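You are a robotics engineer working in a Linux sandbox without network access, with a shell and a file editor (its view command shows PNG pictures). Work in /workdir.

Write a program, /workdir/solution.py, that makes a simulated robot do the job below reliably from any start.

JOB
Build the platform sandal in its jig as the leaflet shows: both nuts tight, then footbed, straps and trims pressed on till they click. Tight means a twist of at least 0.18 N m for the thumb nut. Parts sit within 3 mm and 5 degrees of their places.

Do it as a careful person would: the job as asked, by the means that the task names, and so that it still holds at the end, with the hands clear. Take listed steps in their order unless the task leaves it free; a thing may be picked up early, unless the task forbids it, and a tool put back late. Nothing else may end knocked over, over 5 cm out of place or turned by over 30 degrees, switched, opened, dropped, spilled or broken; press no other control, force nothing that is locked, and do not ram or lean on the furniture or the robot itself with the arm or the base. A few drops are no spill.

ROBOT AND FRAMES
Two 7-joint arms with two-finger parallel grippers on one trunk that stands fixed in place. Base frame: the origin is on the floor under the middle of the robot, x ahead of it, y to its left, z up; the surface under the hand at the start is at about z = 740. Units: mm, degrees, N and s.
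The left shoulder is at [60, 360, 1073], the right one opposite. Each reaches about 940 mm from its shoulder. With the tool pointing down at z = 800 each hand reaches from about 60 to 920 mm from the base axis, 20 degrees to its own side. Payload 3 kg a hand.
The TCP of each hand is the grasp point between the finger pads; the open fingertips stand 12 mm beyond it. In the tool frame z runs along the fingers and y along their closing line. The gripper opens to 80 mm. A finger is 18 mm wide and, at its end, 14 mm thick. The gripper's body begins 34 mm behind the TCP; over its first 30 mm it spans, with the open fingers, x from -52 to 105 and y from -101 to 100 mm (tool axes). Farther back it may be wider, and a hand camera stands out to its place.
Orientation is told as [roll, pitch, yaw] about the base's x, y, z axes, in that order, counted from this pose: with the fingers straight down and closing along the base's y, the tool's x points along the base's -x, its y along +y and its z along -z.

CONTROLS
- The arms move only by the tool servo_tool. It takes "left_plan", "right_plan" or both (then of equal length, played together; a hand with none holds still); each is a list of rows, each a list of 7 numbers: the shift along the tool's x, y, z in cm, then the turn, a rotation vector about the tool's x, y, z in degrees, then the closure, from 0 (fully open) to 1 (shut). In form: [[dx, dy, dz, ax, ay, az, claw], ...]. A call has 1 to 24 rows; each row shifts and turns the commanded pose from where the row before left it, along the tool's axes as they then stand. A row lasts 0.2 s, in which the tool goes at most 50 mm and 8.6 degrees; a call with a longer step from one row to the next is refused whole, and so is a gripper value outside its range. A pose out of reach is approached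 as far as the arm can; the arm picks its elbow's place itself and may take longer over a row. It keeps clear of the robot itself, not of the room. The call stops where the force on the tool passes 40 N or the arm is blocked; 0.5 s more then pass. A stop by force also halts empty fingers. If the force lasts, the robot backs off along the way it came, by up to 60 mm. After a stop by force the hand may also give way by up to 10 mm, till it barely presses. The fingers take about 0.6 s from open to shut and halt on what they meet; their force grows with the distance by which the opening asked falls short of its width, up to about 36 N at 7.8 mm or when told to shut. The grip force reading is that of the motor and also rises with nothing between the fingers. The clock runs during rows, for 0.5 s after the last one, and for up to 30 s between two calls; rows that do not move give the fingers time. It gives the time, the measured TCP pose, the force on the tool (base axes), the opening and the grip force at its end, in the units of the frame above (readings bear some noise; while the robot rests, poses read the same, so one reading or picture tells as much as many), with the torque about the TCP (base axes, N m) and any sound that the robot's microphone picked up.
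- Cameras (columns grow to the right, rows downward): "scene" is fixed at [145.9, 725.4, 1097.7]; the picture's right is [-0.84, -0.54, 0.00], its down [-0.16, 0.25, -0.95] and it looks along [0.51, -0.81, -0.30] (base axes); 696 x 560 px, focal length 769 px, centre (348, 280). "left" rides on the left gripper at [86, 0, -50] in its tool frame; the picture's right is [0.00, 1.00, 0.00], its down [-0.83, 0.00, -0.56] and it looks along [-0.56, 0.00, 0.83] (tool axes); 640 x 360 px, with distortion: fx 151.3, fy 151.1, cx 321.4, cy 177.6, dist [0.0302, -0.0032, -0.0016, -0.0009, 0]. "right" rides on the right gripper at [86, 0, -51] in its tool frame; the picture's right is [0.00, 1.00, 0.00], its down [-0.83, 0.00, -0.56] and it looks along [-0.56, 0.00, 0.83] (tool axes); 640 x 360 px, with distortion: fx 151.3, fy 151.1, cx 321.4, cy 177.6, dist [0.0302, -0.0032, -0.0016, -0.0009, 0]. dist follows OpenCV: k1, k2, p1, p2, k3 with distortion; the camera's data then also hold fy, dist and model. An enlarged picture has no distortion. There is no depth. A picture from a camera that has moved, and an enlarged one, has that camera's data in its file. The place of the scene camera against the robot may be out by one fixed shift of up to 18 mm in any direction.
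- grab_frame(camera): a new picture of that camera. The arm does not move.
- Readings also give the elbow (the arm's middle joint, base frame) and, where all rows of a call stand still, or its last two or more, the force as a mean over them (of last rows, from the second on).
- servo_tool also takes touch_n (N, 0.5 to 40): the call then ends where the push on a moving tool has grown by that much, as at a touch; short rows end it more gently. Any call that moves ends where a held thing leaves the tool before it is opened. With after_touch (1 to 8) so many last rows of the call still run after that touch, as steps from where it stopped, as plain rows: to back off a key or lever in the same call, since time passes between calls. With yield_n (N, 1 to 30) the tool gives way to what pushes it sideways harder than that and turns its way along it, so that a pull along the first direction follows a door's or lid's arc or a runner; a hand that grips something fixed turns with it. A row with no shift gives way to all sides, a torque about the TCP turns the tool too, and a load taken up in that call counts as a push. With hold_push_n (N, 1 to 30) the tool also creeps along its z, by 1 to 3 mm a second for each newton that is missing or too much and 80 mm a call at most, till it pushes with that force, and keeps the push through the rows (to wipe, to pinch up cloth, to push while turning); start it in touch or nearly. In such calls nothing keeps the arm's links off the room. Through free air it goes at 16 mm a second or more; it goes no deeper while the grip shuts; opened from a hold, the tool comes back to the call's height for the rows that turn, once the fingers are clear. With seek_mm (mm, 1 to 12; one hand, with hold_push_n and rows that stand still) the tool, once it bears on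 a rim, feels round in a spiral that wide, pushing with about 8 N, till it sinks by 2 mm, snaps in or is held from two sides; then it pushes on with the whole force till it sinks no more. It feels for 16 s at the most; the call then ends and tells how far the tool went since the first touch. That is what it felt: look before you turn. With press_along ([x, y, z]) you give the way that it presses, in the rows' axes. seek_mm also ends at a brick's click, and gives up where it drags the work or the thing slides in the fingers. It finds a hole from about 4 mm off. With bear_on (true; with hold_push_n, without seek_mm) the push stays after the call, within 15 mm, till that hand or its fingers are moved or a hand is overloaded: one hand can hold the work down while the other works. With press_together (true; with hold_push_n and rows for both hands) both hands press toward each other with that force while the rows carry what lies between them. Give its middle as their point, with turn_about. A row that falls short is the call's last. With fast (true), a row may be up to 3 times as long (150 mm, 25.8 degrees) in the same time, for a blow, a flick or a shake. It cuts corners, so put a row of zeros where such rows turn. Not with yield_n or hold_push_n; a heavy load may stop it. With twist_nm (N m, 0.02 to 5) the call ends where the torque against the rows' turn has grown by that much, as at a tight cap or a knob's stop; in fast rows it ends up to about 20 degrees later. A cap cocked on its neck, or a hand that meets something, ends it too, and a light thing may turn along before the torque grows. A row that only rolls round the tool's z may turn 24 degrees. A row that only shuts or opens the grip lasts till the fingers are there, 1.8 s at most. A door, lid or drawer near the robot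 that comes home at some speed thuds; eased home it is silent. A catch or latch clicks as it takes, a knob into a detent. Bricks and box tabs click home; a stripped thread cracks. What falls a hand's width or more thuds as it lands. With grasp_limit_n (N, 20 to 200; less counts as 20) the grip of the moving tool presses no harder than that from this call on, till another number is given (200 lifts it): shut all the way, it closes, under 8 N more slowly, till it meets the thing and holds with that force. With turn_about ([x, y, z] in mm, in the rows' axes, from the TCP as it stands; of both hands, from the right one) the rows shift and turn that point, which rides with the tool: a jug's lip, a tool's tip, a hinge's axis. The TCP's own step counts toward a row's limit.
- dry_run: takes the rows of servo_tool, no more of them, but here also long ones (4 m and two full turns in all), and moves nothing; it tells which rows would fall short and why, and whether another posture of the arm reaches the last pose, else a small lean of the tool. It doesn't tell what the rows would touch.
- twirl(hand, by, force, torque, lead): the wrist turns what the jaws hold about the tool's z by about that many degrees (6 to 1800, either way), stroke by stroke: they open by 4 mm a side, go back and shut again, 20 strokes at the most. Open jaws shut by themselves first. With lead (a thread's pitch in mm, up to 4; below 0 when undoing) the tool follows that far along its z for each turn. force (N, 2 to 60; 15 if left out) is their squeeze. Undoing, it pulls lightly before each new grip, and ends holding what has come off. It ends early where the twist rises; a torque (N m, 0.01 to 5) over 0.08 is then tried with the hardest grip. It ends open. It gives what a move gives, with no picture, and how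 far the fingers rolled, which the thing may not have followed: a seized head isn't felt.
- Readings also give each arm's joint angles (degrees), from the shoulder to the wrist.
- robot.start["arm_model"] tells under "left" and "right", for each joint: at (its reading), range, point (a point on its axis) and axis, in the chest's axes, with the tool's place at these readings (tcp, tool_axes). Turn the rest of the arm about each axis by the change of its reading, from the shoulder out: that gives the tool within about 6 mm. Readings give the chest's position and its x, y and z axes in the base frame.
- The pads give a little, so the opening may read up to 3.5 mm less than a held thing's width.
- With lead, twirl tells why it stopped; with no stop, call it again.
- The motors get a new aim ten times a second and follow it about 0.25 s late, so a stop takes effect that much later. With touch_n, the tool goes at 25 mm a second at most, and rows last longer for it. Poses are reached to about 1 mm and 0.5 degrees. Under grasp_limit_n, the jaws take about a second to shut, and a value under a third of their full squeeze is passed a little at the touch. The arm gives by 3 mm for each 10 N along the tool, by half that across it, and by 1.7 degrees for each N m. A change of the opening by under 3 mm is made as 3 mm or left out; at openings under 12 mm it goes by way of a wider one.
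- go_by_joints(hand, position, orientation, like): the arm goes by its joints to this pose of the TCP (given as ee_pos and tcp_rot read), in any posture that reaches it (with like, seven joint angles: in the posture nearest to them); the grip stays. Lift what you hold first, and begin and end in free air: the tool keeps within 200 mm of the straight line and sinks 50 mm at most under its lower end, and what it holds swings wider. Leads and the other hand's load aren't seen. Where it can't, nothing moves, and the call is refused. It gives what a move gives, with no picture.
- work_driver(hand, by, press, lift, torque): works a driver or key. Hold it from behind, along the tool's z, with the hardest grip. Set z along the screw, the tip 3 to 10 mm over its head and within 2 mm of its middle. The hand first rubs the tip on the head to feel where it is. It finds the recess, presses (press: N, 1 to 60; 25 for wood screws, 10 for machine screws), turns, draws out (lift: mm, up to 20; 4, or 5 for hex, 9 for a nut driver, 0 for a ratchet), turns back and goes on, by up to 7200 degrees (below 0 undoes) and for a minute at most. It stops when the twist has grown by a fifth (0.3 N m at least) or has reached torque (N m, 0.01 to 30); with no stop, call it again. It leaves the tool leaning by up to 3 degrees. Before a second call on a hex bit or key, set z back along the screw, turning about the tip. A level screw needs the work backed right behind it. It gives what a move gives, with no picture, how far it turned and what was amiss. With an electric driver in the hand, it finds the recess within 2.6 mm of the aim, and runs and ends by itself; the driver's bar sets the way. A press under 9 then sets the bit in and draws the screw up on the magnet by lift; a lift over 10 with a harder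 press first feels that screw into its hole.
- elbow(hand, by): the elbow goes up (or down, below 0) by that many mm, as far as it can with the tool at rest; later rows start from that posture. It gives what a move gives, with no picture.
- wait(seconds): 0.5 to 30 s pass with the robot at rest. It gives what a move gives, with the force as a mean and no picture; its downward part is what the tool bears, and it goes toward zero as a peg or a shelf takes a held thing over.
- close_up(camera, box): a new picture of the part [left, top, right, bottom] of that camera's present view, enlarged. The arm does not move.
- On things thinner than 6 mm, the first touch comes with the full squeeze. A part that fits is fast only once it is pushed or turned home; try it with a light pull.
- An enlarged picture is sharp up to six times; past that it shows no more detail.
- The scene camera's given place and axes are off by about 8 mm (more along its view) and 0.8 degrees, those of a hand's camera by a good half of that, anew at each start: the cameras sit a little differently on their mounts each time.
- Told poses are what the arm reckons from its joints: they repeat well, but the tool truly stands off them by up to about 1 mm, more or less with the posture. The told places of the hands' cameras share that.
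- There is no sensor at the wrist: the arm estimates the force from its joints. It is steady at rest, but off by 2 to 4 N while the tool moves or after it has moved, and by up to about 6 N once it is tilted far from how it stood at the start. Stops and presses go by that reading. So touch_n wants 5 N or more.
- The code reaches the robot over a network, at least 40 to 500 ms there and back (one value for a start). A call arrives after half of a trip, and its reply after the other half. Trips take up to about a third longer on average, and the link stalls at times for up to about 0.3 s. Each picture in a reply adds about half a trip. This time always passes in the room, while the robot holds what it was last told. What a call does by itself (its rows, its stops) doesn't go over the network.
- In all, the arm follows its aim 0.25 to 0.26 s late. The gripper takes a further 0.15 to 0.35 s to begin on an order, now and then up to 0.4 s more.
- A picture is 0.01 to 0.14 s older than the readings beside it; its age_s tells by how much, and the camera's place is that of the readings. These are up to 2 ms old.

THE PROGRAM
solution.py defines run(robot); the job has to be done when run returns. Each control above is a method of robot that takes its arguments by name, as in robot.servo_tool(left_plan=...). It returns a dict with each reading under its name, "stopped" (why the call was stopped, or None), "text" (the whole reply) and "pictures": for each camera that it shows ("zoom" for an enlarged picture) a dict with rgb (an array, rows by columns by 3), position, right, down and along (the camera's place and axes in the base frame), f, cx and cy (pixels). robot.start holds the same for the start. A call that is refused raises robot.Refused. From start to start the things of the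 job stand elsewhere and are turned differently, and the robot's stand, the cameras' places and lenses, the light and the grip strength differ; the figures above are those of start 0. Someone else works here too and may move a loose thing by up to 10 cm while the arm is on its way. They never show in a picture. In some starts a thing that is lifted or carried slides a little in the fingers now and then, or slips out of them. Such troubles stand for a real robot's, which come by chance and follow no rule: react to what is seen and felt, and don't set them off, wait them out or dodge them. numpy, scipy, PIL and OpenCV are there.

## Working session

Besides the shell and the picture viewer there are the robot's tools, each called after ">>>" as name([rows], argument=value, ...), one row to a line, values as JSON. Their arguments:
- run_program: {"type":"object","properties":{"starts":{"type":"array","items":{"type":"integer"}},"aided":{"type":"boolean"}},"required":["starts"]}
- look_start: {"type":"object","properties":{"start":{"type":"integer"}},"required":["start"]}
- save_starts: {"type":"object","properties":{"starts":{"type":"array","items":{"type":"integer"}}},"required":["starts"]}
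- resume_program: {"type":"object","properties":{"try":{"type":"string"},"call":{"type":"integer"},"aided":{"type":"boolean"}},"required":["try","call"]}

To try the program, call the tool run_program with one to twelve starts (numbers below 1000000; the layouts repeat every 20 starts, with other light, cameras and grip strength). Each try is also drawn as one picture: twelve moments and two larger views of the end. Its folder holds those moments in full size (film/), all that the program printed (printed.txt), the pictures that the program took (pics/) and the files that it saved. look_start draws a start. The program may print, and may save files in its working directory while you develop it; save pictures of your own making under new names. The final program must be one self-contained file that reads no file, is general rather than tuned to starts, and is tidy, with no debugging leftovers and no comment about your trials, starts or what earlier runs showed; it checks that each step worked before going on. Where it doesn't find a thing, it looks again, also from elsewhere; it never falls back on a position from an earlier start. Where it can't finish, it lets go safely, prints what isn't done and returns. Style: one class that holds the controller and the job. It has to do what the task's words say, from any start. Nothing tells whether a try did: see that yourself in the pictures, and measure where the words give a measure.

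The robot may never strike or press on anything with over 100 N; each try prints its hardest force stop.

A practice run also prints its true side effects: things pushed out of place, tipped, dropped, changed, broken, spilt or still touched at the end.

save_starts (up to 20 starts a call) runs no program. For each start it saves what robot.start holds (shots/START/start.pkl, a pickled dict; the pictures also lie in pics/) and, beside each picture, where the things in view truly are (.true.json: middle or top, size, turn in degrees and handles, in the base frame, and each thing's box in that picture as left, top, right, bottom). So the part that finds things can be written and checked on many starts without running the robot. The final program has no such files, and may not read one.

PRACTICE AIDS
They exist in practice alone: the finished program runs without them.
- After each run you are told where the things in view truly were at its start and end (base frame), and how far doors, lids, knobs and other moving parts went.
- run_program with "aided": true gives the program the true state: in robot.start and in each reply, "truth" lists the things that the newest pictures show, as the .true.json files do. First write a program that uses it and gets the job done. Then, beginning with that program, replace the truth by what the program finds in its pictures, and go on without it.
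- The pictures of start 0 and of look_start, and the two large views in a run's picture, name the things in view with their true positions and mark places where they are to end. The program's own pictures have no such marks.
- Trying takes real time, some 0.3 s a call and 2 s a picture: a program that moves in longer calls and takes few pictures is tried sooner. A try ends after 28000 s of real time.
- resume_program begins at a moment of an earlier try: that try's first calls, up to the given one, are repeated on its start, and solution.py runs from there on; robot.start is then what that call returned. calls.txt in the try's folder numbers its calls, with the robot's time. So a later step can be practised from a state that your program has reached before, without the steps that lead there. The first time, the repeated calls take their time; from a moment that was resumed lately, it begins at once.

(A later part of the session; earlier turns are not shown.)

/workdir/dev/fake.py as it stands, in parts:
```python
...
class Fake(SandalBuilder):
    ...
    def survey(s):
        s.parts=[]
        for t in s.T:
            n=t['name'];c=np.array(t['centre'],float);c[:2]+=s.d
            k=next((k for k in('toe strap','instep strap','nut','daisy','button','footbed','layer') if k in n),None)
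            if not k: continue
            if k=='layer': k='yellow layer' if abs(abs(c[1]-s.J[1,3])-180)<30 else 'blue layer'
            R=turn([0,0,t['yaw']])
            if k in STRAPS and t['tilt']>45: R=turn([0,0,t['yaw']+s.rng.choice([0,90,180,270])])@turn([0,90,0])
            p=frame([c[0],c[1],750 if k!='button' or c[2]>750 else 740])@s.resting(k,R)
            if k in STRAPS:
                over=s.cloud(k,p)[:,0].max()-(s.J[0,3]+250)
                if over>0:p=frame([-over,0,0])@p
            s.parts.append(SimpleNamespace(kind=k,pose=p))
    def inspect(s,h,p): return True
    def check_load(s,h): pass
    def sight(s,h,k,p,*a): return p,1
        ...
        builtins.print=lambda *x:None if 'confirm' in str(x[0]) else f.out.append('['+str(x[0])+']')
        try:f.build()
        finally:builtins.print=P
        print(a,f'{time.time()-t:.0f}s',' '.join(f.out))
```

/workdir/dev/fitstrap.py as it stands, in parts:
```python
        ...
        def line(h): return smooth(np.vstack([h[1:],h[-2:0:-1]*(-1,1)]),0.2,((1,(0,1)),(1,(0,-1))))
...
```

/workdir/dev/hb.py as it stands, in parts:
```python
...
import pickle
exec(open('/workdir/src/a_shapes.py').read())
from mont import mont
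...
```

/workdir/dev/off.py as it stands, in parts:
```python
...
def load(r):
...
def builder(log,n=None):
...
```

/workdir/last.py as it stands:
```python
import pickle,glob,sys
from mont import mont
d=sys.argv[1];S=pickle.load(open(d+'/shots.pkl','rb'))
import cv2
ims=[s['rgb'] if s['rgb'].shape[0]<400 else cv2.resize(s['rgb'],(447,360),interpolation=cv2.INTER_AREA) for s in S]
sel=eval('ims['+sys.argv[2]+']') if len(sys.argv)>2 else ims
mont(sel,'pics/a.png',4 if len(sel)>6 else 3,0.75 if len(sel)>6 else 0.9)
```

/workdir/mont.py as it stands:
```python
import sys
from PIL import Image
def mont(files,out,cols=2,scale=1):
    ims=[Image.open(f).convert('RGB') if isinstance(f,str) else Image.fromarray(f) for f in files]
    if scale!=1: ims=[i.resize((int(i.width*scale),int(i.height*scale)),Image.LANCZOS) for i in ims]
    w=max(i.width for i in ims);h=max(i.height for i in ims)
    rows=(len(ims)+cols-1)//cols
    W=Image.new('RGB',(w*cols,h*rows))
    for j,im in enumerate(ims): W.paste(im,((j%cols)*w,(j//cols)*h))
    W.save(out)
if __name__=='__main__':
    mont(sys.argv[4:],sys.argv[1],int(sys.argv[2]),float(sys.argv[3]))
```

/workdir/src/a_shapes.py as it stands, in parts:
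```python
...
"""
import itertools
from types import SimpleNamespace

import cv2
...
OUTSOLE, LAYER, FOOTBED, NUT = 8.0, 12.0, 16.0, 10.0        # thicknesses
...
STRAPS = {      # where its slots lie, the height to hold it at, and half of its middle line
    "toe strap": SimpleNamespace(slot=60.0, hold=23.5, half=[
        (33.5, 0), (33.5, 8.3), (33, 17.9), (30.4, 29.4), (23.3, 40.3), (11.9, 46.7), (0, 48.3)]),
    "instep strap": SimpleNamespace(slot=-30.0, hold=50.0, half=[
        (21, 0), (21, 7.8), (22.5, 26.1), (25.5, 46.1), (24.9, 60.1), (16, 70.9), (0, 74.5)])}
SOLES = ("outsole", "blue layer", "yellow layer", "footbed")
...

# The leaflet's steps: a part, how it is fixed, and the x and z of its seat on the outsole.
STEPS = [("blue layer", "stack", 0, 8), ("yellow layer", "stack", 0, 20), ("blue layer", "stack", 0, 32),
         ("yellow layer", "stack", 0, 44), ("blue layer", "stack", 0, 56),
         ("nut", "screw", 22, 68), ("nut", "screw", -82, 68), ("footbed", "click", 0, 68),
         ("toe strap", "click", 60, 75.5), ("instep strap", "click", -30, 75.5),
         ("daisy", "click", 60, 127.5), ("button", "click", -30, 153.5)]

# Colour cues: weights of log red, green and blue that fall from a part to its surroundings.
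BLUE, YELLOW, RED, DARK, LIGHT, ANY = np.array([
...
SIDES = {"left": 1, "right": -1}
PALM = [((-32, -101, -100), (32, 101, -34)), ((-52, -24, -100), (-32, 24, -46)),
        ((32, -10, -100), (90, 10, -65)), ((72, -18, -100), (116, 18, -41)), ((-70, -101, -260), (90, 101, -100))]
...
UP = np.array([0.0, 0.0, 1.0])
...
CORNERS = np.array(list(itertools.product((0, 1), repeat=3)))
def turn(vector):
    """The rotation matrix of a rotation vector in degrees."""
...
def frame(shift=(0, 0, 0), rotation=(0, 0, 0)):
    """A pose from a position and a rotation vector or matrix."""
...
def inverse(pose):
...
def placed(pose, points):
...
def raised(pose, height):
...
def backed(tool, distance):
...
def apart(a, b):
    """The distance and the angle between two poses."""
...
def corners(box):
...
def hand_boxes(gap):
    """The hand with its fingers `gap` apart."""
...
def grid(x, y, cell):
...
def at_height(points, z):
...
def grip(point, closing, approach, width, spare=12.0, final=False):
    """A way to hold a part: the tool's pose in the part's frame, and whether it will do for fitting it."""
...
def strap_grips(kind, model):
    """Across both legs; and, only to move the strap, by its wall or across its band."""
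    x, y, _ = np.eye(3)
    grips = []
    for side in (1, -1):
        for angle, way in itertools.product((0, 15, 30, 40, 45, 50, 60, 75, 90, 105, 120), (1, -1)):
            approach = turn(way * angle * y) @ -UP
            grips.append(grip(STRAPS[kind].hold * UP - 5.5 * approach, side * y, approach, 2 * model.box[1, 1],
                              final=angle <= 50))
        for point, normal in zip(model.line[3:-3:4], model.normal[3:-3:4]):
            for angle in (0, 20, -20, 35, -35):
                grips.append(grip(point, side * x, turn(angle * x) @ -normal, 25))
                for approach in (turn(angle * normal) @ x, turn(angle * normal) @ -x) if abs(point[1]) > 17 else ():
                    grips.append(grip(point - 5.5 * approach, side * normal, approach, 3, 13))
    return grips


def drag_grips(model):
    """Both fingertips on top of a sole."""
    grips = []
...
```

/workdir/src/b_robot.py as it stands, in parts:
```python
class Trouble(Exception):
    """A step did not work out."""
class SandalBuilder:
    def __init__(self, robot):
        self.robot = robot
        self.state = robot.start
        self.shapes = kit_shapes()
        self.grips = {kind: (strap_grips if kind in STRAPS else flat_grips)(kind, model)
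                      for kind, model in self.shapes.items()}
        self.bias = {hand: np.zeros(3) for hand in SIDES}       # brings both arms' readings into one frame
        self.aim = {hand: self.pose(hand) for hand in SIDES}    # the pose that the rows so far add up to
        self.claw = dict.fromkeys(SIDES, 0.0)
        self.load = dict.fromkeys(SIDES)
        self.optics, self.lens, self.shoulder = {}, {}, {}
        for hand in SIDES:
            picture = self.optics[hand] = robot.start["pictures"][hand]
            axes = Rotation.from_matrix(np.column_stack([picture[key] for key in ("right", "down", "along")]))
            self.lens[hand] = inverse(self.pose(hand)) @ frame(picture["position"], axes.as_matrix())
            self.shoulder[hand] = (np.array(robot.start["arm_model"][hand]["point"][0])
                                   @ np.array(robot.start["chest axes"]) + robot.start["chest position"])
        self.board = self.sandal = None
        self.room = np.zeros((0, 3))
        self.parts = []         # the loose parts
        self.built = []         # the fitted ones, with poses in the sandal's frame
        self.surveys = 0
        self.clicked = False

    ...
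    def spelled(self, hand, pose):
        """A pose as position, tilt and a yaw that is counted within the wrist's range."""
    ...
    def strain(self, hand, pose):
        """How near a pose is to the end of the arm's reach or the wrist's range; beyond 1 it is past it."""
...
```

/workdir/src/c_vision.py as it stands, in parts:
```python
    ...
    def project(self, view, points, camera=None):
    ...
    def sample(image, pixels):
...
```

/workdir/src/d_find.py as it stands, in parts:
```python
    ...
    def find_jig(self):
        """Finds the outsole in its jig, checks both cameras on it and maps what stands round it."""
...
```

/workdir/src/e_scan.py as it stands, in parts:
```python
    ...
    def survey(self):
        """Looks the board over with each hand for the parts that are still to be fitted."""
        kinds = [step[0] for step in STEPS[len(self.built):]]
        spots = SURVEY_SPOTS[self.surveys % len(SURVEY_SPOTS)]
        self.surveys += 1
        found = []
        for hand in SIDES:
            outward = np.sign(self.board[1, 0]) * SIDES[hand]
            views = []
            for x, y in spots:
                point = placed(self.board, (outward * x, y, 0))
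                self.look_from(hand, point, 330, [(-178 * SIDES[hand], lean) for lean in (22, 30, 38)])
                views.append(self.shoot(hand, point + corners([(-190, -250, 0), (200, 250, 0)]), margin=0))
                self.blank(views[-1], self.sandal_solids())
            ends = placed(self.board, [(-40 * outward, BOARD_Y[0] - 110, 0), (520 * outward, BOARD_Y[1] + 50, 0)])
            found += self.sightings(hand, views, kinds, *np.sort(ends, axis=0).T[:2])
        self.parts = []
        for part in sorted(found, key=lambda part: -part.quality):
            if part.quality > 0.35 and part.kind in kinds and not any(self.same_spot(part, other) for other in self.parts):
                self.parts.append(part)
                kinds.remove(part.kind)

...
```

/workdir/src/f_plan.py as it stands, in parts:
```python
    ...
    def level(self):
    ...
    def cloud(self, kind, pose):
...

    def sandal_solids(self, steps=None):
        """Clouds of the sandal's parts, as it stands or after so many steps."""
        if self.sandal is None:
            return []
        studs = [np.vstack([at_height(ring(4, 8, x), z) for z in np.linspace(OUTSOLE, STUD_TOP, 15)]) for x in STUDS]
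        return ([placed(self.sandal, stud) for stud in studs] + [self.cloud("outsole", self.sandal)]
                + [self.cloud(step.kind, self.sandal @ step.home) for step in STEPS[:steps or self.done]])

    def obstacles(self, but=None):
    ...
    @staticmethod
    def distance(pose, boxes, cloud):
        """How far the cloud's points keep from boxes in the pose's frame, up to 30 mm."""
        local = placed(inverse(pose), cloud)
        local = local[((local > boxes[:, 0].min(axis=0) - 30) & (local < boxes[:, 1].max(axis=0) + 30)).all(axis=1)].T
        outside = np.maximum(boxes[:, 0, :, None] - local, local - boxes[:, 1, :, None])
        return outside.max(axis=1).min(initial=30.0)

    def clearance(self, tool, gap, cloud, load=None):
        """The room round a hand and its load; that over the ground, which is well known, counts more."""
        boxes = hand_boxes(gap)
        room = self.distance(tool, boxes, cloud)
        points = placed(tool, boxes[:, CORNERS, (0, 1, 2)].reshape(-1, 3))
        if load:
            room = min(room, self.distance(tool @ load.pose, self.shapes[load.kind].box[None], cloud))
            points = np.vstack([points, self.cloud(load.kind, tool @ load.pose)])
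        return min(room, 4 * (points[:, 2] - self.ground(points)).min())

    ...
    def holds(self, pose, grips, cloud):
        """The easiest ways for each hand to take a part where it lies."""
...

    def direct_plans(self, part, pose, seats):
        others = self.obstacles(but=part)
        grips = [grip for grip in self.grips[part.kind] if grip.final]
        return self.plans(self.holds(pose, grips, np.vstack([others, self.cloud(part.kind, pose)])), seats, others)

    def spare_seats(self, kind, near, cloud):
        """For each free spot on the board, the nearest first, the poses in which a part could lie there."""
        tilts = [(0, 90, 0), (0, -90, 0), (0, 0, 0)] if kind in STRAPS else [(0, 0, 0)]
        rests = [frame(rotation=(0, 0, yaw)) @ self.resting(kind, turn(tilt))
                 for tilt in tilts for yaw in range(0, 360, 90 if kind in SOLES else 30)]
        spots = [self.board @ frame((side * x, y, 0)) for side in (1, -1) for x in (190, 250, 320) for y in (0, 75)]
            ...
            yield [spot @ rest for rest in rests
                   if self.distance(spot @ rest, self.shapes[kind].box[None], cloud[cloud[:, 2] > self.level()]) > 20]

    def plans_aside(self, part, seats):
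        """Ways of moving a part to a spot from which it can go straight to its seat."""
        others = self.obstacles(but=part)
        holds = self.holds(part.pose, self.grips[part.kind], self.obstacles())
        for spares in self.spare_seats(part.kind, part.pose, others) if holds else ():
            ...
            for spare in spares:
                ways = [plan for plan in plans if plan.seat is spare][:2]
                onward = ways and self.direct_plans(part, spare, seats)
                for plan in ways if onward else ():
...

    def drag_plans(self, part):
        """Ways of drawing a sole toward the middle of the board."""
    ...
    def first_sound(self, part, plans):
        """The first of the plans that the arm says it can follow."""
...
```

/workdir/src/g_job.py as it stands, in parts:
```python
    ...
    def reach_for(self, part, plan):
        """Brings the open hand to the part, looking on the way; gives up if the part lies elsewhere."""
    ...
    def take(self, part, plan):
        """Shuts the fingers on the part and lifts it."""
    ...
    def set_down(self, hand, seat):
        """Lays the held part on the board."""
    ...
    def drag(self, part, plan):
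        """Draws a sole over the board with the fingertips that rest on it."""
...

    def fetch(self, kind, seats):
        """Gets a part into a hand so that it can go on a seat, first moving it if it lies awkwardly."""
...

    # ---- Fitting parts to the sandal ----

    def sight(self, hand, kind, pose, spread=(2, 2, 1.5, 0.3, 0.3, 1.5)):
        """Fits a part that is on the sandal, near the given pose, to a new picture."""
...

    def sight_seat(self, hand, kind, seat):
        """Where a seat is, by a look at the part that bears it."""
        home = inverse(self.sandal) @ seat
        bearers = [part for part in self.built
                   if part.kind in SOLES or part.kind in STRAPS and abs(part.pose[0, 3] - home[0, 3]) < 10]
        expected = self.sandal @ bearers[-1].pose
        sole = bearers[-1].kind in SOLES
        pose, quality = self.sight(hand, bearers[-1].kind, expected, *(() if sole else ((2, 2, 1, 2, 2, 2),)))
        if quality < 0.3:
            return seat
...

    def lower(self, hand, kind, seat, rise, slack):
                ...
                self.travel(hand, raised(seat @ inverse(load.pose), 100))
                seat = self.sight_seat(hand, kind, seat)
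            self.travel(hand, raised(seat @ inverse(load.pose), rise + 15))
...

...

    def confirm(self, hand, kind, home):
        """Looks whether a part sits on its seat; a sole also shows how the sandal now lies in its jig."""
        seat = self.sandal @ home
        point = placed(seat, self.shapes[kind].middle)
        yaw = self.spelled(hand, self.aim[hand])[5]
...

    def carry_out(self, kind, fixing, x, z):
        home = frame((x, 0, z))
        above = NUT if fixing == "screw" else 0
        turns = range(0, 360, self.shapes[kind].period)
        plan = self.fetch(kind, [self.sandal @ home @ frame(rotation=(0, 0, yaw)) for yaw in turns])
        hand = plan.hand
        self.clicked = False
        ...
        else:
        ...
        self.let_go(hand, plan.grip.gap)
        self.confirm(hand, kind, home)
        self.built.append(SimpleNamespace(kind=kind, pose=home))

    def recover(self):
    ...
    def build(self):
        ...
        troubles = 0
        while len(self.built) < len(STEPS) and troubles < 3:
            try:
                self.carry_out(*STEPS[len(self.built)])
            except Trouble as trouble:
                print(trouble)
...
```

View /workdir/pics/a.png

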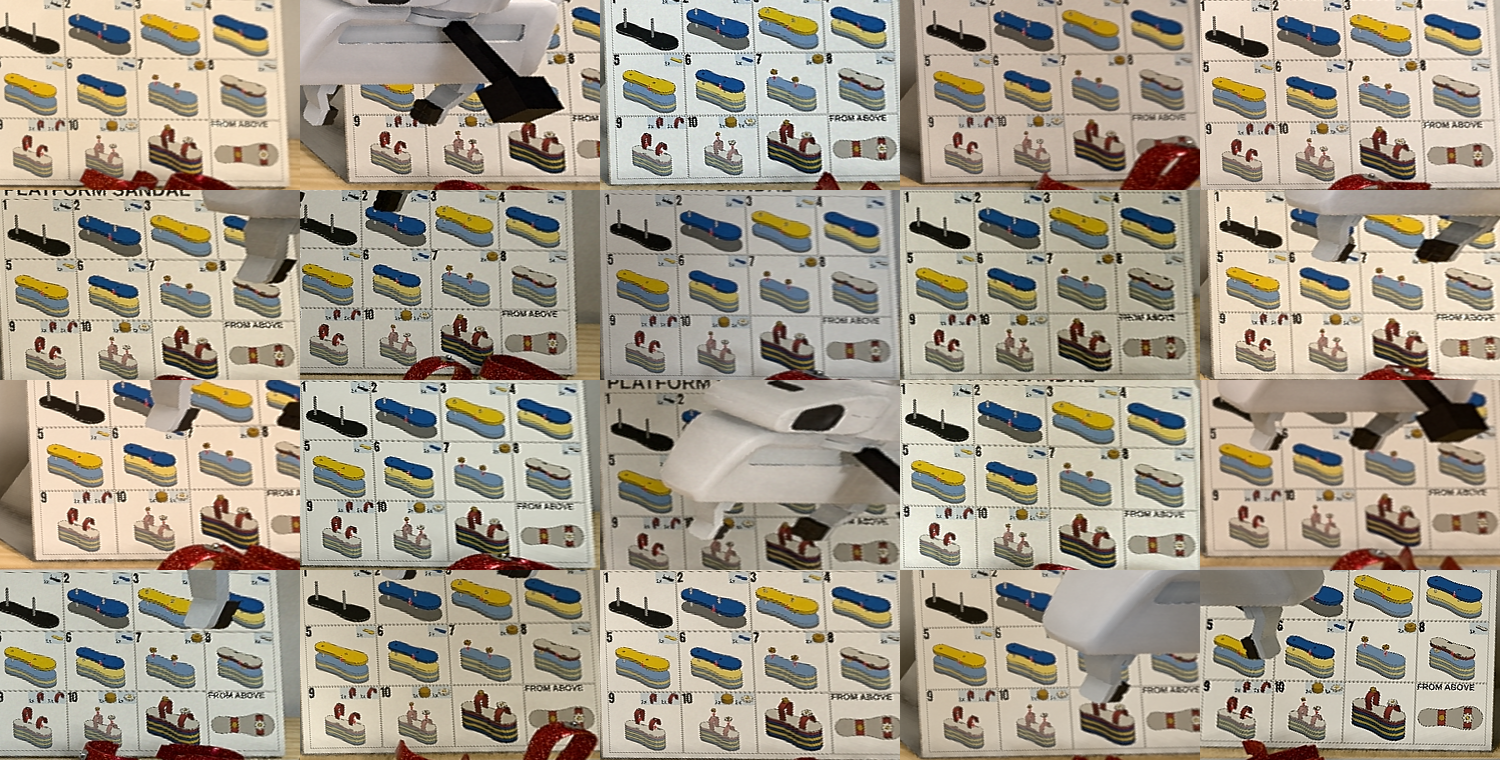

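```bash
cd /workdir && python - <<'E'
def sub(p,a,b,n=1):
    s=open(p).read(); assert s.count(a)>=1,(p,a); open(p,'w').write(s.replace(a,b))
sub('src/a_shapes.py','''# The leaflet's steps: a part, how it is fixed, and the x and z of its seat on the outsole.
STEPS = [("blue layer", "stack", 0, 8), ("yellow layer", "stack", 0, 20), ("blue layer", "stack", 0, 32),
         ("yellow layer", "stack", 0, 44), ("blue layer", "stack", 0, 56),
         ("nut", "screw", 22, 68), ("nut", "screw", -82, 68), ("footbed", "click", 0, 68),
         ("toe strap", "click", 60, 75.5), ("instep strap", "click", -30, 75.5),
         ("daisy", "click", 60, 127.5), ("button", "click", -30, 153.5)]
''','''# The leaflet's steps: a part, how it is fixed, and the x and z of its seat on the outsole.
Step = namedtuple("Step", "kind fixing x z")
STEPS = [Step("blue layer", "stack", 0, 8), Step("yellow layer", "stack", 0, 20), Step("blue layer", "stack", 0, 32),
         Step("yellow layer", "stack", 0, 44), Step("blue layer", "stack", 0, 56),
         Step("nut", "screw", 22, 68), Step("nut", "screw", -82, 68), Step("footbed", "click", 0, 68),
         Step("toe strap", "click", 60, 75.5), Step("instep strap", "click", -30, 75.5),
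         Step("daisy", "click", 60, 127.5), Step("button", "click", -30, 153.5)]
''')
sub('src/a_shapes.py','import itertools\n','import itertools\nfrom collections import namedtuple\n')
sub('src/b_robot.py','''        self.built = []         # the fitted ones, with poses in the sandal's frame
''','''        self.done = 0           # how many of the steps are done
''')
sub('src/e_scan.py','kinds = [step[0] for step in STEPS[len(self.built):]]','kinds = [step.kind for step in STEPS[self.done:]]')
sub('src/f_plan.py','''[self.cloud(step.kind, self.sandal @ step.home) for step in STEPS[:steps or self.done]])''','''[self.cloud(step.kind, self.seat(step)) for step in STEPS[:steps or self.done]])''')
sub('src/f_plan.py','''    def sandal_solids(self''','''    def seat(self, step, yaw=0):
        return self.sandal @ frame((step.x, 0, step.z), (0, 0, yaw))

    def seats(self, step):
        return [self.seat(step, yaw) for yaw in range(0, 360, self.shapes[step.kind].period)]

    def sandal_solids(self''')
sub('src/g_job.py','''    # ---- Fitting parts to the sandal ----
''','''    def clear_round(self):
        """Moves the small parts away that the growing sandal would hem in."""
        for part in list(self.parts):
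            last = max(index for index, step in enumerate(STEPS) if step.kind == part.kind)
            grips = [grip for grip in self.grips[part.kind] if grip.final]
            if part.kind in SOLES or part.kind in STRAPS or self.holds(part.pose, grips, np.vstack(self.sandal_solids(last))):
                continue
            plan = self.first_sound(part, self.plans_aside(part, self.seats(STEPS[last])))
            if plan and self.reach_for(part, plan):
                self.take(part, plan)
                self.set_down(plan.hand, plan.seat)

    # ---- Fitting parts to the sandal ----
''')
sub('src/g_job.py','''        home = inverse(self.sandal) @ seat
        bearers = [part for part in self.built
                   if part.kind in SOLES or part.kind in STRAPS and abs(part.pose[0, 3] - home[0, 3]) < 10]
        expected = self.sandal @ bearers[-1].pose
        sole = bearers[-1].kind in SOLES
        pose, quality = self.sight(hand, bearers[-1].kind, expected, *(() if sole else ((2, 2, 1, 2, 2, 2),)))
''','''        x = STEPS[self.done].x
        bearer = [step for step in STEPS[:self.done] if step.kind in SOLES or step.x == x][-1]
        expected = self.seat(bearer)
        pose, quality = self.sight(hand, bearer.kind, expected, *(() if bearer.kind in SOLES else ((2, 2, 1, 2, 2, 2),)))
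''')
sub('src/g_job.py','def sight_seat(self, hand, kind, seat)','def sight_seat(self, hand, seat)')
sub('src/g_job.py','self.sight_seat(hand, kind, seat)','self.sight_seat(hand, seat)')
sub('src/g_job.py','''    def confirm(self, hand, kind, home):
        """Looks whether a part sits on its seat; a sole also shows how the sandal now lies in its jig."""
        seat = self.sandal @ home
''','''    def confirm(self, hand, step):
        """Looks whether a part sits on its seat; a sole also shows how the sandal now lies in its jig."""
        kind, seat = step.kind, self.seat(step)
''')
sub('src/g_job.py','''    def carry_out(self, kind, fixing, x, z):
        home = frame((x, 0, z))
        above = NUT if fixing == "screw" else 0
        turns = range(0, 360, self.shapes[kind].period)
        plan = self.fetch(kind, [self.sandal @ home @ frame(rotation=(0, 0, yaw)) for yaw in turns])
''','''    def carry_out(self, step):
        kind, fixing, _, z = step
        above = NUT if fixing == "screw" else 0
        plan = self.fetch(kind, self.seats(step))
''')
sub('src/g_job.py','''        self.confirm(hand, kind, home)
        self.built.append(SimpleNamespace(kind=kind, pose=home))
''','''        self.confirm(hand, step)
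        self.done += 1
''')
sub('src/g_job.py','''        while len(self.built) < len(STEPS) and troubles < 3:
            try:
                self.carry_out(*STEPS[len(self.built)])
''','''        while self.done < len(STEPS) and troubles < 3:
            try:
                if self.done == 2:
                    self.clear_round()
                self.carry_out(STEPS[self.done])
''')
E
cd dev && (python fake.py 0 1 2 3 4 5 6 7 8 9 > /tmp/f1 2>&1 & python fake.py 10 11 12 13 14 15 16 17 18 19 3,680,-180 >/tmp/f2 2>&1; wait; cat /tmp/f1 /tmp/f2 | cut -c1-600)
```

```text
0 9s r:blu r:yel r:but > l:blu l:yel drag/24 l:blu r:nut l:nut drag/0 r:foo l:toeW/20(15) > r:toe/45 r:insW(9) > l:ins/45 r:dai r:but
1 10s r:blu r:yel r:but > l:blu l:yel drag/24 l:blu r:nut l:nut drag/0 r:foo r:toeW(14) > r:toe/45 r:insW(9) > l:ins/45 r:dai r:but
2 13s r:blu r:yel r:nut/15 > l:blu r:yel drag/0 l:blu r:nut/15(12) > r:nut r:nut drag/0 r:foo r:toeW/20(17) > r:toe/45 [no hand can take the instep strap where it lies] [no hand can take the instep strap where it lies] [no hand can take the instep strap where it lies]
3 20s r:blu r:yel r:but/15 > r:nut > l:blu l:yel drag/24 l:blu [no hand can take the nut where it lies] [no hand can take the nut where it lies] [no hand can take the nut where it lies]
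4 18s r:blu r:yel r:dai > r:nut > l:blu l:yel drag/24 l:blu r:nut r:nut drag/0 r:foo r:toe/3 > r:toe r:ins/15(9) > !strain1.12['fetch', 'reach_for', 'travel'][ 505.  221.  907.  -14.  -24. -131.][ 508.  101.  837.  -22.  -39. -210.] l:ins/45 r:dai r:but
5 9s r:blu r:yel l:blu r:yel drag/24 l:blu r:nut(9) r:nut drag/0 r:foo r:toeW(14) > r:toe/45 r:ins/15(9) > l:ins/45 r:dai r:but
6 11s r:blu r:yel r:nut > l:blu l:yel drag/24 l:blu r:nut(10) r:nut drag/0 r:foo r:toe [no hand can take the instep strap where it lies] [no hand can take the instep strap where it lies] [no hand can take the instep strap where it lies]
7 9s r:blu r:yel r:but > l:blu r:yel drag/24 l:blu r:nut r:nut drag/0 r:foo r:toe r:insW(10) > l:ins/45 r:dai r:but
8 19s r:blu r:yel r:dai/15 > r:but/15 > r:nut > l:blu l:yel drag/0 l:blu l:nut/15(13) > l:nut r:nut drag/0 r:foo [no hand can take the toe strap where it lies] [no hand can take the toe strap where it lies] [no hand can take the toe strap where it lies]
9 19s l:blu r:yel r:dai > r:nut > r:nut > r:blu l:yel drag/24 l:blu r:nut l:nut drag/0 r:foo r:toe [no hand can take the instep strap where it lies] [no hand can take the instep strap where it lies] [no hand can take the instep strap where it lies]
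10 5s r:blu r:yel l:blu l:yel drag/24 l:blu r:nut(10) l:nut drag/0 r:foo l:toe r:insW(12) > l:ins/40 r:dai r:but
11 17s r:blu r:yel r:nut > l:blu r:yel drag/24 l:blu r:nut r:nut drag/0 r:foo r:toe/7 > r:toe r:insW(9) > l:ins/45 r:dai r:but
12 25s r:blu r:yel r:but > r:nut > r:nut > l:blu l:yel drag/24 l:blu r:nut r:nut drag/0 r:foo l:toeW(11) > r:toe/45 r:ins > l:ins/45 r:dai r:but
13 25s r:blu r:yel r:but > r:nut > l:blu l:yel drag/24 l:blu r:nut r:nut drag/12 r:foo l:toe/15(12) > r:toe/45 r:insW > l:ins/45 r:dai r:but
14 13s r:blu r:yel r:dai > r:but > l:blu l:yel drag/24 l:blu l:nut(9) r:nut drag/0 r:foo r:toe/7 > l:toe r:insW(9) > l:ins/45 r:dai r:but
15 13s r:blu r:yel r:dai > r:nut > l:blu l:yel drag/24 l:blu r:nut r:nut drag/0 r:foo [no hand can take the toe strap where it lies] [no hand can take the toe strap where it lies] [no hand can take the toe strap where it lies]
16 11s r:blu r:yel r:dai > l:blu l:yel drag/24 l:blu l:nut r:nut/15(14) > r:nut drag/0 r:foo l:toeW(12) > r:toe/45 r:ins r:dai r:but
17 13s r:blu r:yel r:dai > r:but > r:nut/15 > l:blu l:yel drag/24 l:blu [no hand can take the nut where it lies] [no hand can take the nut where it lies] [no hand can take the nut where it lies]
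18 8s r:blu r:yel r:dai > l:blu r:yel drag/24 l:blu r:nut r:nut drag/0 r:foo r:toeW(13) > r:toe/45 r:insW(11) > l:ins/40 r:dai r:but
19 8s r:blu r:yel r:but > l:blu l:yel drag/24 l:blu r:nut r:nut drag/0 r:foo r:toeW(12) > r:toe/45 l:insW/20(10) > l:ins/45 r:dai r:but
3,680,-180 12s r:blu r:yel r:but/15 > r:nut > [no hand can take the blue layer where it lies] r:blu r:yel r:blu/15 > r:blu [no hand can take the nut where it lies] [no hand can take the nut where it lies]
```

```bash
cd /workdir && cat dev/hb.py; python - <<'E'
import sys;sys.path.append('dev')
from off import *
ims=pickle.load(open('runs/012_start0/hand.pkl','rb'))
out=[]
for p in ims:
    im=np.array(p['rgb']).copy();T=frame(p['op'],p['oR'])
    cam=np.c_[p['right'],p['down'],p['along']]
    for box in hand_boxes(80):
        c=(placed(T,corners(box))-p['position'])@cam;px=c[:,:2]/c[:,2:]*p['f']+[p['cx'],p['cy']]
        for i in range(8):
            for j in range(i):
                if abs(CORNERS[i]-CORNERS[j]).sum()==1: cv2.line(im,tuple(px[i].astype(int)),tuple(px[j].astype(int)),(255,0,0),1)
    out.append(im)
mont(out,'pics/a.png',2)
E
```

```text
import sys;sys.path.append('/workdir')
import pickle
exec(open('/workdir/src/a_shapes.py').read())
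from mont import mont
S=pickle.load(open('/workdir/runs/012_start0/hand.pkl','rb'))
ims=[]
for s in S:
    if 'op' not in s: continue
    im=s['rgb'].copy();A=np.array([s['right'],s['down'],s['along']]).T
    for b in hand_boxes(80)[:-1]:
        c=corners(b);v=(c@s['oR'].T+s['op']-s['position'])@A
        uv=np.array([s['cx'],s['cy']])+s['f']*v[:,:2]/v[:,2:]
        for i in range(8):
            for k in(1,2,4):
                if not i&k: cv2.line(im,tuple(uv[i].astype(int)),tuple(uv[i|k].astype(int)),(0,255,0),1)
    ims.append(im)
mont(ims,'/workdir/pics/a.png',2)
```

View /workdir/pics/a.png

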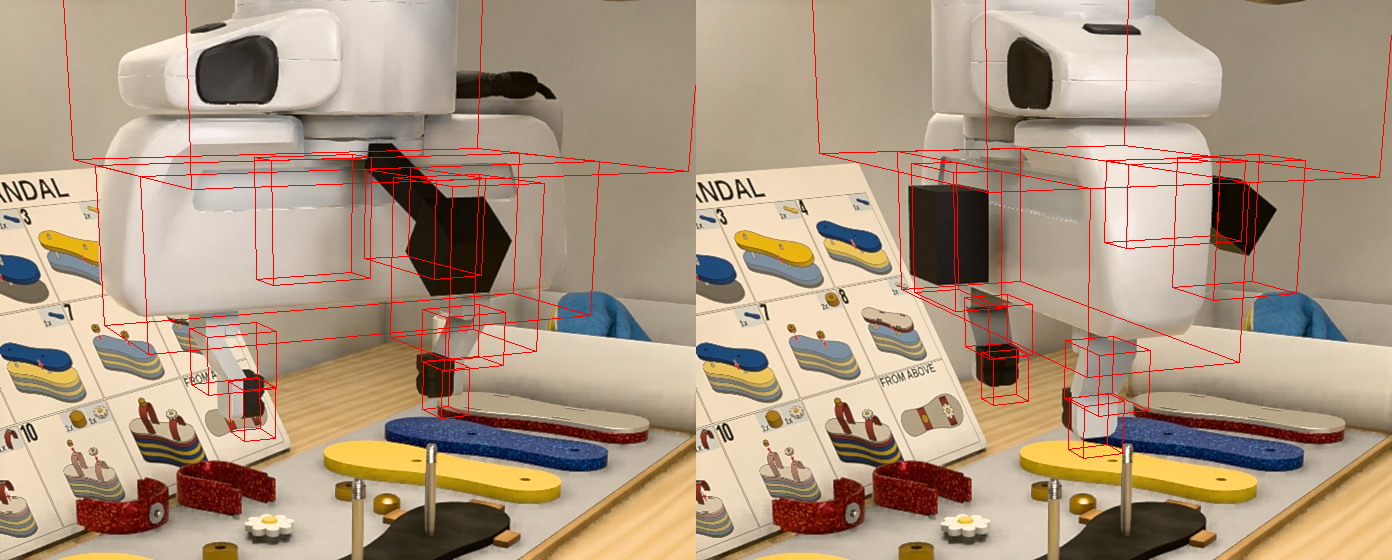

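```bash
cd /workdir && cat > dev/sub.py <<'E'
def sub(p,a,b):
    p='/workdir/'+p;s=open(p).read(); assert s.count(a)==1,(p,s.count(a),a); open(p,'w').write(s.replace(a,b))
def between(p,a,b,new):
    p='/workdir/'+p;s=open(p).read(); assert s.count(a)==1,(p,s.count(a),a);i=s.index(a);j=s.index(b,i+1) if b else len(s); open(p,'w').write(s[:i]+new+s[j:])
E
cd dev && python - <<'E'
from sub import *
between('src/a_shapes.py','PALM = [','TIP =','''PALM = [((-24, -101, -60), (24, 101, -34)), ((-32, -101, -108), (32, 101, -60)), ((-52, -24, -100), (-24, 24, -46)),
        ((32, -10, -108), (90, 10, -65)), ((72, -18, -90), (116, 18, -41)), ((-58, -101, -260), (90, 101, -108))]
''')
sub('src/a_shapes.py','''        for point, normal in zip(model.line[3:-3:4], model.normal[3:-3:4]):
            for angle in (0, 20, -20, 35, -35):
                grips.append(grip(point, side * x, turn(angle * x) @ -normal, 25))
                for approach in (turn(angle * normal) @ x, turn(angle * normal) @ -x) if abs(point[1]) > 17 else ():
                    grips.append(grip(point - 5.5 * approach, side * normal, approach, 3, 13))
''','''        for angle in (0, 20, -20, 35, -35):
            walls = [((model.line[:, 2].max() + 3.75) * UP, UP, 10.5)]
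            for point, normal in zip(model.line[3:-3:4], model.normal[3:-3:4]):
                grips.append(grip(point, side * x, turn(angle * x) @ -normal, 25))
                walls += [(point, normal, 3)] * int(abs(point[1]) > 17)
            for (point, normal, width), way in itertools.product(walls, (x, -x)):
                approach = turn(angle * normal) @ way
                grips.append(grip(point - 5.5 * approach, side * normal, approach, width, 13))
''')
sub('src/f_plan.py','cloud[cloud[:, 2] > self.level()]) > 20]','cloud[cloud[:, 2] > self.level()], 40) >= 40]')
between('src/f_plan.py','    def distance(','    def clearance','''    def distance(pose, boxes, cloud, most=30.0):
        """How far the cloud's points keep from boxes in the pose's frame, up to `most`."""
        local = placed(inverse(pose), cloud)
        near = (local > boxes[:, 0].min(axis=0) - most) & (local < boxes[:, 1].max(axis=0) + most)
        local = local[near.all(axis=1)].T
        outside = np.maximum(boxes[:, 0, :, None] - local, local - boxes[:, 1, :, None])
        return outside.max(axis=1).min(initial=most)

''')
sub('src/f_plan.py','''    def plans_aside(self, part, seats):
        """Ways of moving a part to a spot from which it can go straight to its seat."""
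        others = self.obstacles(but=part)
''','''    def plans_aside(self, part):
        """Ways of moving a part to a spot from which it can go straight to its seat."""
        others = self.obstacles(but=part)
''')
sub('src/f_plan.py','onward = ways and self.direct_plans(part, spare, seats)','onward = ways and self.direct_plans(part, spare)')
sub('src/f_plan.py','''    def direct_plans(self, part, pose, seats):
        others = self.obstacles(but=part)
''','''    def direct_plans(self, part, pose):
        """Ways of taking a part, if it lay so, straight to the next seat for its kind."""
        step = next(step for step in STEPS[self.done:] if step.kind == part.kind)
        seats = [self.seat(step, yaw) for yaw in range(0, 360, self.shapes[step.kind].period)]
        others = self.obstacles(but=part)
''')
sub('src/f_plan.py','''    def seats(self, step):
        return [self.seat(step, yaw) for yaw in range(0, 360, self.shapes[step.kind].period)]

''','')
between('src/g_job.py','    def fetch(','    # ---- Fitting parts','''    def shift(self, part):
        """Moves a part to where it is easier to take; tells whether there was a way to try."""
        if plan := self.first_sound(part, self.plans_aside(part)):
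            if self.reach_for(part, plan):
                self.take(part, plan)
                self.set_down(plan.hand, plan.seat)
        elif part.kind in SOLES and (plan := self.first_sound(part, self.drag_plans(part))):
            if self.reach_for(part, plan):
                self.drag(part, plan)
        return bool(plan)

    def fetch(self, kind):
        """Gets a part into a hand so that it can go on its seat, first moving it or its neighbours if need be."""
        for _ in range(8):
            parts = sorted((part for part in self.parts if part.kind == kind),
                           key=lambda part: apart(part.pose, self.sandal)[0])
            if not parts:
                raise Trouble(f"no {kind} was found")
            for part in parts:
                if plan := self.first_sound(part, self.direct_plans(part, part.pose)):
                    if self.reach_for(part, plan):
                        self.take(part, plan)
                        return plan
                    break
            else:
                neighbours = sorted((other for other in self.parts if other.kind != kind),
                                    key=lambda other: apart(other.pose, parts[0].pose)[0])
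                if not any(self.shift(part) for part in parts + neighbours[:3]):
                    break
        raise Trouble(f"no hand can take the {kind} where it lies")

    def clear_round(self):
        """Moves the parts away that the growing sandal would hem in."""
        for part in list(self.parts):
            turn_of = max(index for index, step in enumerate(STEPS) if step.kind == part.kind)
            grips = [grip for grip in self.grips[part.kind] if grip.final or part.kind in STRAPS]
            if part.kind not in SOLES and not self.holds(part.pose, grips, np.vstack([self.room, *self.sandal_solids(turn_of)])):
                self.shift(part)

''')
sub('src/g_job.py','self.fetch(kind, self.seats(step))','self.fetch(kind)')
sub('dev/fake.py','''            s.parts.append(SimpleNamespace(kind=k,pose=p))''','''            s.parts.append(SimpleNamespace(kind=k,pose=p))
        if s.surveys: raise SystemError
        s.surveys=1''')
sub('dev/fake.py','''        try:f.build()
''','''        try:f.build()
        except SystemError: pass
''')
E
(python fake.py 0 1 2 3 4 5 6 7 8 9 > /tmp/f1 2>&1 & python fake.py 10 11 12 13 14 15 16 17 18 19 3,680,-180 >/tmp/f2 2>&1; wait; cat /tmp/f1 /tmp/f2 | cut -c1-400); cd ..; python lay.py | grep -E "^(2|6|8|9|15) " | cut -c1-300
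```

```text
0 10s r:blu r:yel r:but > l:blu l:yel drag/24 l:blu r:nut l:nut drag/0 r:foo l:toeW/20(15) > r:toe/45 r:insW(9) > l:ins/45 r:dai r:but
1 11s r:blu r:yel r:but > l:blu l:yel drag/24 l:blu r:nut l:nut drag/0 r:foo r:toeW(12) > r:toe/45 r:insW(9) > l:ins/45 r:dai r:but
2 11s r:blu r:yel r:nut/15 > l:blu r:yel drag/0 l:blu r:nut r:nut drag/0 r:foo r:toeW/20(12) > r:toe/45 r:insW/20(12) > l:ins/40 r:dai r:but
3 14s r:blu r:yel r:but/15 > r:nut > l:blu l:yel drag/24 l:blu r:nut(9) r:nut drag/0 r:foo l:toeW(12) > r:toe/45 r:ins r:dai r:but
4 13s r:blu r:yel r:dai > r:nut > l:blu l:yel drag/24 l:blu r:nut r:nut drag/0 r:foo r:toe/3 > r:toe r:insW(9) > l:ins/45 r:dai r:but
5 8s r:blu r:yel l:blu r:yel drag/24 l:blu r:nut(9) r:nut drag/0 r:foo r:toeW(14) > r:toe/45 r:insW(12) > l:ins/50 r:dai r:but
6 12s r:blu r:yel r:nut > l:blu l:yel drag/24 l:blu r:nut(10) r:nut drag/0 r:foo r:toe r:insW(10) > l:ins/45 r:dai r:but
7 10s r:blu r:yel r:but > l:blu r:yel drag/24 l:blu r:nut r:nut drag/0 r:foo r:toe r:insW(10) > l:ins/45 r:dai r:but
8 23s r:blu r:yel r:dai/15 > r:but/15 > l:blu l:yel drag/0 l:blu l:nut/15(13) > l:nut r:dai > r:dai > r:dai > r:dai > r:dai > r:dai > r:dai > r:dai > [no hand can take the nut where it lies]
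9 32s l:blu r:yel l:nut > r:nut > r:blu l:yel drag/24 l:nut > drag/24 l:blu r:nut l:nut drag/0 r:foo r:toe r:insW(10) > l:ins/45 r:dai r:but
10 5s r:blu r:yel l:blu l:yel drag/24 l:blu r:nut(10) l:nut drag/0 r:foo l:toe r:insW(14) > l:ins/50 r:dai r:but
11 15s r:blu r:yel r:nut > l:blu r:yel drag/24 l:blu r:nut r:nut drag/0 r:foo r:toe/7 > r:toe r:insW(14) > l:ins/50 r:dai r:but
12 14s r:blu r:yel r:but > r:nut > l:blu l:yel drag/24 l:blu r:nut r:nut/15(12) > r:nut drag/0 r:foo l:toeW(11) > r:toe/45 r:ins > l:ins/45 r:dai r:but
13 14s r:blu r:yel r:but > r:nut > l:blu l:yel drag/24 l:blu r:nut r:nut drag/12 r:foo r:toe/40(12) r:insW(13) > l:ins/50 r:dai r:but
14 12s r:blu r:yel r:dai > r:but > l:blu l:yel drag/24 l:blu l:nut(9) r:nut drag/0 r:foo r:toe/3 > l:toe r:insW(9) > l:ins/45 r:dai r:but
15 15s r:blu r:yel r:nut > l:blu l:yel drag/24 l:blu r:nut r:nut drag/0 r:foo l:toeW/20(16) > r:toe/45 r:insW/20(11) > l:ins/40 r:dai [no hand can take the button where it lies]
16 11s r:blu r:yel l:blu l:yel drag/24 l:blu l:nut r:nut/15(14) > r:nut drag/0 r:foo l:toeW(12) > r:toe/45 r:ins r:dai r:but
17 21s r:blu r:yel r:nut/15 > l:blu l:yel drag/24 l:blu r:nut r:ins/15(10) > r:nut drag/0 r:foo r:dai > r:but > r:but > r:but > r:but > r:but > r:but > r:but > [no hand can take the toe strap where it lies]
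18 10s r:blu r:yel r:dai > l:blu r:yel drag/24 l:blu r:nut r:nut drag/0 r:foo r:toeW(13) > r:toe/45 r:insW(10) > l:ins/40 r:dai r:but
19 10s r:blu r:yel r:but > l:blu l:yel drag/24 l:blu r:nut r:nut drag/0 r:foo r:toeW(12) > r:toe/45 l:insW/20(10) > l:ins/45 r:dai r:but
3,680,-180 7s r:blu r:yel r:but/15 > r:nut > [no hand can take the blue layer where it lies]
2 [680.0, -130.0] trim[110,28] INS[199,-75,763] y-29 t90 top776 otbed[116,-399] y174 t0 tton[116,-58]  nut[103,-100]  nut[110,90] TOE[174,-25,763] y146 t90 top776
6 [580.0, -130.0] trim[110,28] INS[216,-82,763] y-5 t90 top776 layer[136,438] y-173 t0 leaf[345,0,873] tton[110,-28]  nut[81,84]  nut[96,-85] TOE[183,58,778] y0 t0 top807
8 [680.0, -30.0] trim[95,22] INS[172,-78,763] y-77 t90 top776 otbed[131,-391] y-3 t0 tton[116,-47]  nut[73,-88]  nut[110,90] TOE[183,58,778] y0 t0 top807
9 [580.0, -130.0] trim[93,20] INS[223,-38,761] y-22 t85 top784 layer[12,437] y167 t0 layer[115,-293] y178 t0 leaf[345,0,873] tton[110,-28]  nut[73,80]  nut[80,-98] TOE[183,58,778] y0 t0 top807
15 [630.0, -80.0] trim[113,10] INS[187,-29,763] y79 t90 top776 leaf[345,0,873] tton[238,-237]  nut[83,74]  nut[116,-72] TOE[198,96,763] y-90 t90 top776
```

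```bash
cd /workdir/dev && cat > why.py <<'E'
from fake import *
def why(f,part,grips=None,n=5):
    cloud=f.obstacles();R=[]
    for h in SIDES:
        for g in grips or f.grips[part.kind]:
            T=part.pose@g.pose
            if T[2,2]>-0.57: continue
            st=max(f.strain(h,p) for p in (T,backed(T,100),raised(T,110)))
            rooms=[f.clearance(p,g.gap,cloud) for p in (T,*(backed(T,d) for d in (15,35,65,100)),*(raised(T,d) for d in (20,50,100)))]
            R.append((min(min(rooms),(1-st)*100+1.5),h,round(st,2),np.round(rooms),f.spelled(h,T).round(),g.width,round(f.distance(T,hand_boxes(g.gap),f.room)),round(f.distance(T,hand_boxes(g.gap),np.vstack(f.sandal_solids())))))
    R.sort(key=lambda r:-r[0])
    for r in R[:n]: print('  ',*r[1:])
if __name__=='__main__':
  for a,done,k in (('8',5,'nut'),('15',11,'button'),('17',8,'toe strap'),('3,680,-180',2,'blue layer')):
    i,*o=map(int,a.split(','));f=Fake(i,o=o or None);f.find_jig();f.survey();f.done=done
    f.parts=[p for p in f.parts if p.kind in [s.kind for s in STEPS[done:]]]
    for p in f.parts:
        if p.kind==k: print(a,k,p.pose[:3,3]);why(f,p,n=3)
E
python why.py
```

```text
8 nut [ 753. -118.  750.]
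   right 0.9 [-0.  8. 17. 23. 30.  9. 10. 30.] [ 753. -118.  766.   11.   10.  -47.] 26.0 0 5
   right 0.9 [-0.  8. 17. 23. 30.  9. 10. 30.] [ 753. -118.  766.   11.   10.  133.] 26.0 0 2
   right 1.06 [ 5.  8. 21. 30. 30. 11. 19. 30.] [ 753. -118.  766.    4.   14.  -17.] 26.0 8 5
8 nut [790.  60. 750.]
   left 0.82 [ 6.  8. 11. 30. 30. 11. 23. 30.] [ 790.   60.  766.   -0.  -15. -180.] 26.0 30 11
   left 0.89 [ 6.  6. 10. 26. 30. 10. 23. 30.] [ 790.   60.  766.    8.  -13. -150.] 26.0 30 6
   left 1.03 [ 6.  7. 24. 30. 30. 12. 30. 30.] [ 790.   60.  764.    0.   -0. -180.] 26.0 30 27
15 button [ 868. -317.  740.]
   right 0.77 [-4.  6. 15. 25. 30.  2. 12. 25.] [ 868. -317.  757.   -8.  -29.  165.] 22.0 -4 30
   right 1.14 [-33. -10. -12. -18. -11.  -9. -15. -11.] [ 868. -317.  754.    0.   -0.  210.] 22.0 -13 30
   right 1.08 [-33.   1.  11.  27.  30.  -1.   7.  21.] [ 868. -317.  757.   15.  -26.  210.] 22.0 -6 30
17 toe strap [827.1 -17.4 762.5]
   right 0.99 [ 2.  3.  9. 15. 30.  4. 22. 30.] [825. -59. 768.  -8. -18. 157.] 3 28 8
   right 0.97 [ 1.  2.  9. 30. 30.  4. 22. 30.] [834. -62. 768.  -1. -20. 176.] 3 30 20
   right 1.02 [-3. -3.  1. 15. 30.  1.  8. 30.] [817. -54. 768. -12. -16. 143.] 3 28 -3
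3,680,-180 blue layer [ 755. -470.  750.]
   right 0.44 [ 7.  8. 25. 30. 30. 10. 30. 30.] [ 725. -470.  764.    0.   -0.    0.] 57 30 30
   right 0.48 [ 7.  7. 25. 30. 30. 10. 30. 30.] [ 733. -470.  764.    0.   -0.    0.] 57 30 30
   right 0.4 [ 7.  8. 25. 30. 30. 10. 30. 30.] [ 717. -470.  764.    0.   -0.    0.] 57 30 30
3,680,-180 blue layer [755. 110. 750.]
   left 0.63 [ 7.  8. 25. 30. 30. 10. 30. 30.] [725. 110. 764.   0.  -0.   0.] 57 30 30
   left 0.75 [ 7.  8. 25. 30. 30. 10. 30. 30.] [ 725.  110.  764.    0.   -0. -180.] 57 30 30
   left 0.75 [ 7.  8. 15. 30. 30.  9. 30. 30.] [ 725.  110.  767.   -0.  -30. -180.] 57 30 30
3,680,-180 blue layer [755. 220. 750.]
   left 0.47 [-12. -11.  -2.  11.  27. -13.  11.  27.] [725. 220. 764.   0.  -0.   0.] 57 -12 30
   left 0.81 [-12. -11.  -2.  11.  27. -13.  11.  27.] [ 725.  220.  764.    0.   -0. -180.] 57 -12 30
   left 0.51 [-12. -11.  -2.  11.  27. -13.  11.  27.] [733. 220. 764.   0.  -0.   0.] 57 -12 30
```

```bash
cd /workdir/dev && grep -n -i "daisy" ../last.py | head; python - <<'E'
from off import *
out=[]
for r in ('012_start0','013_start15'):
    log,V=load(r);b=builder(log)
    for v in [v for v in V if v.tag=='cal'][0:8:7]:
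        J=b.jig[v.hand]
        g=grid((-140,140),(-70,70),0.4);P=placed(J,at_height(g,7.0))
        im=b.sample(v.rgb,b.project(v,P));im=np.ascontiguousarray(im.transpose(1,0,2)[::-1])
        for x in range(-140,141,20): cv2.line(im,(int((x+140)/.4),0),(int((x+140)/.4),350),(255,0,0) if x==0 else (0,120,255),1)
        for y in range(-60,61,20): cv2.line(im,(0,int((70-y)/.4)),(700,int((70-y)/.4)),(255,0,0) if y==0 else (0,120,255),1)
        out.append(im)
mont(out,'../pics/a.png',2)
E
```

```text
(no output)
```

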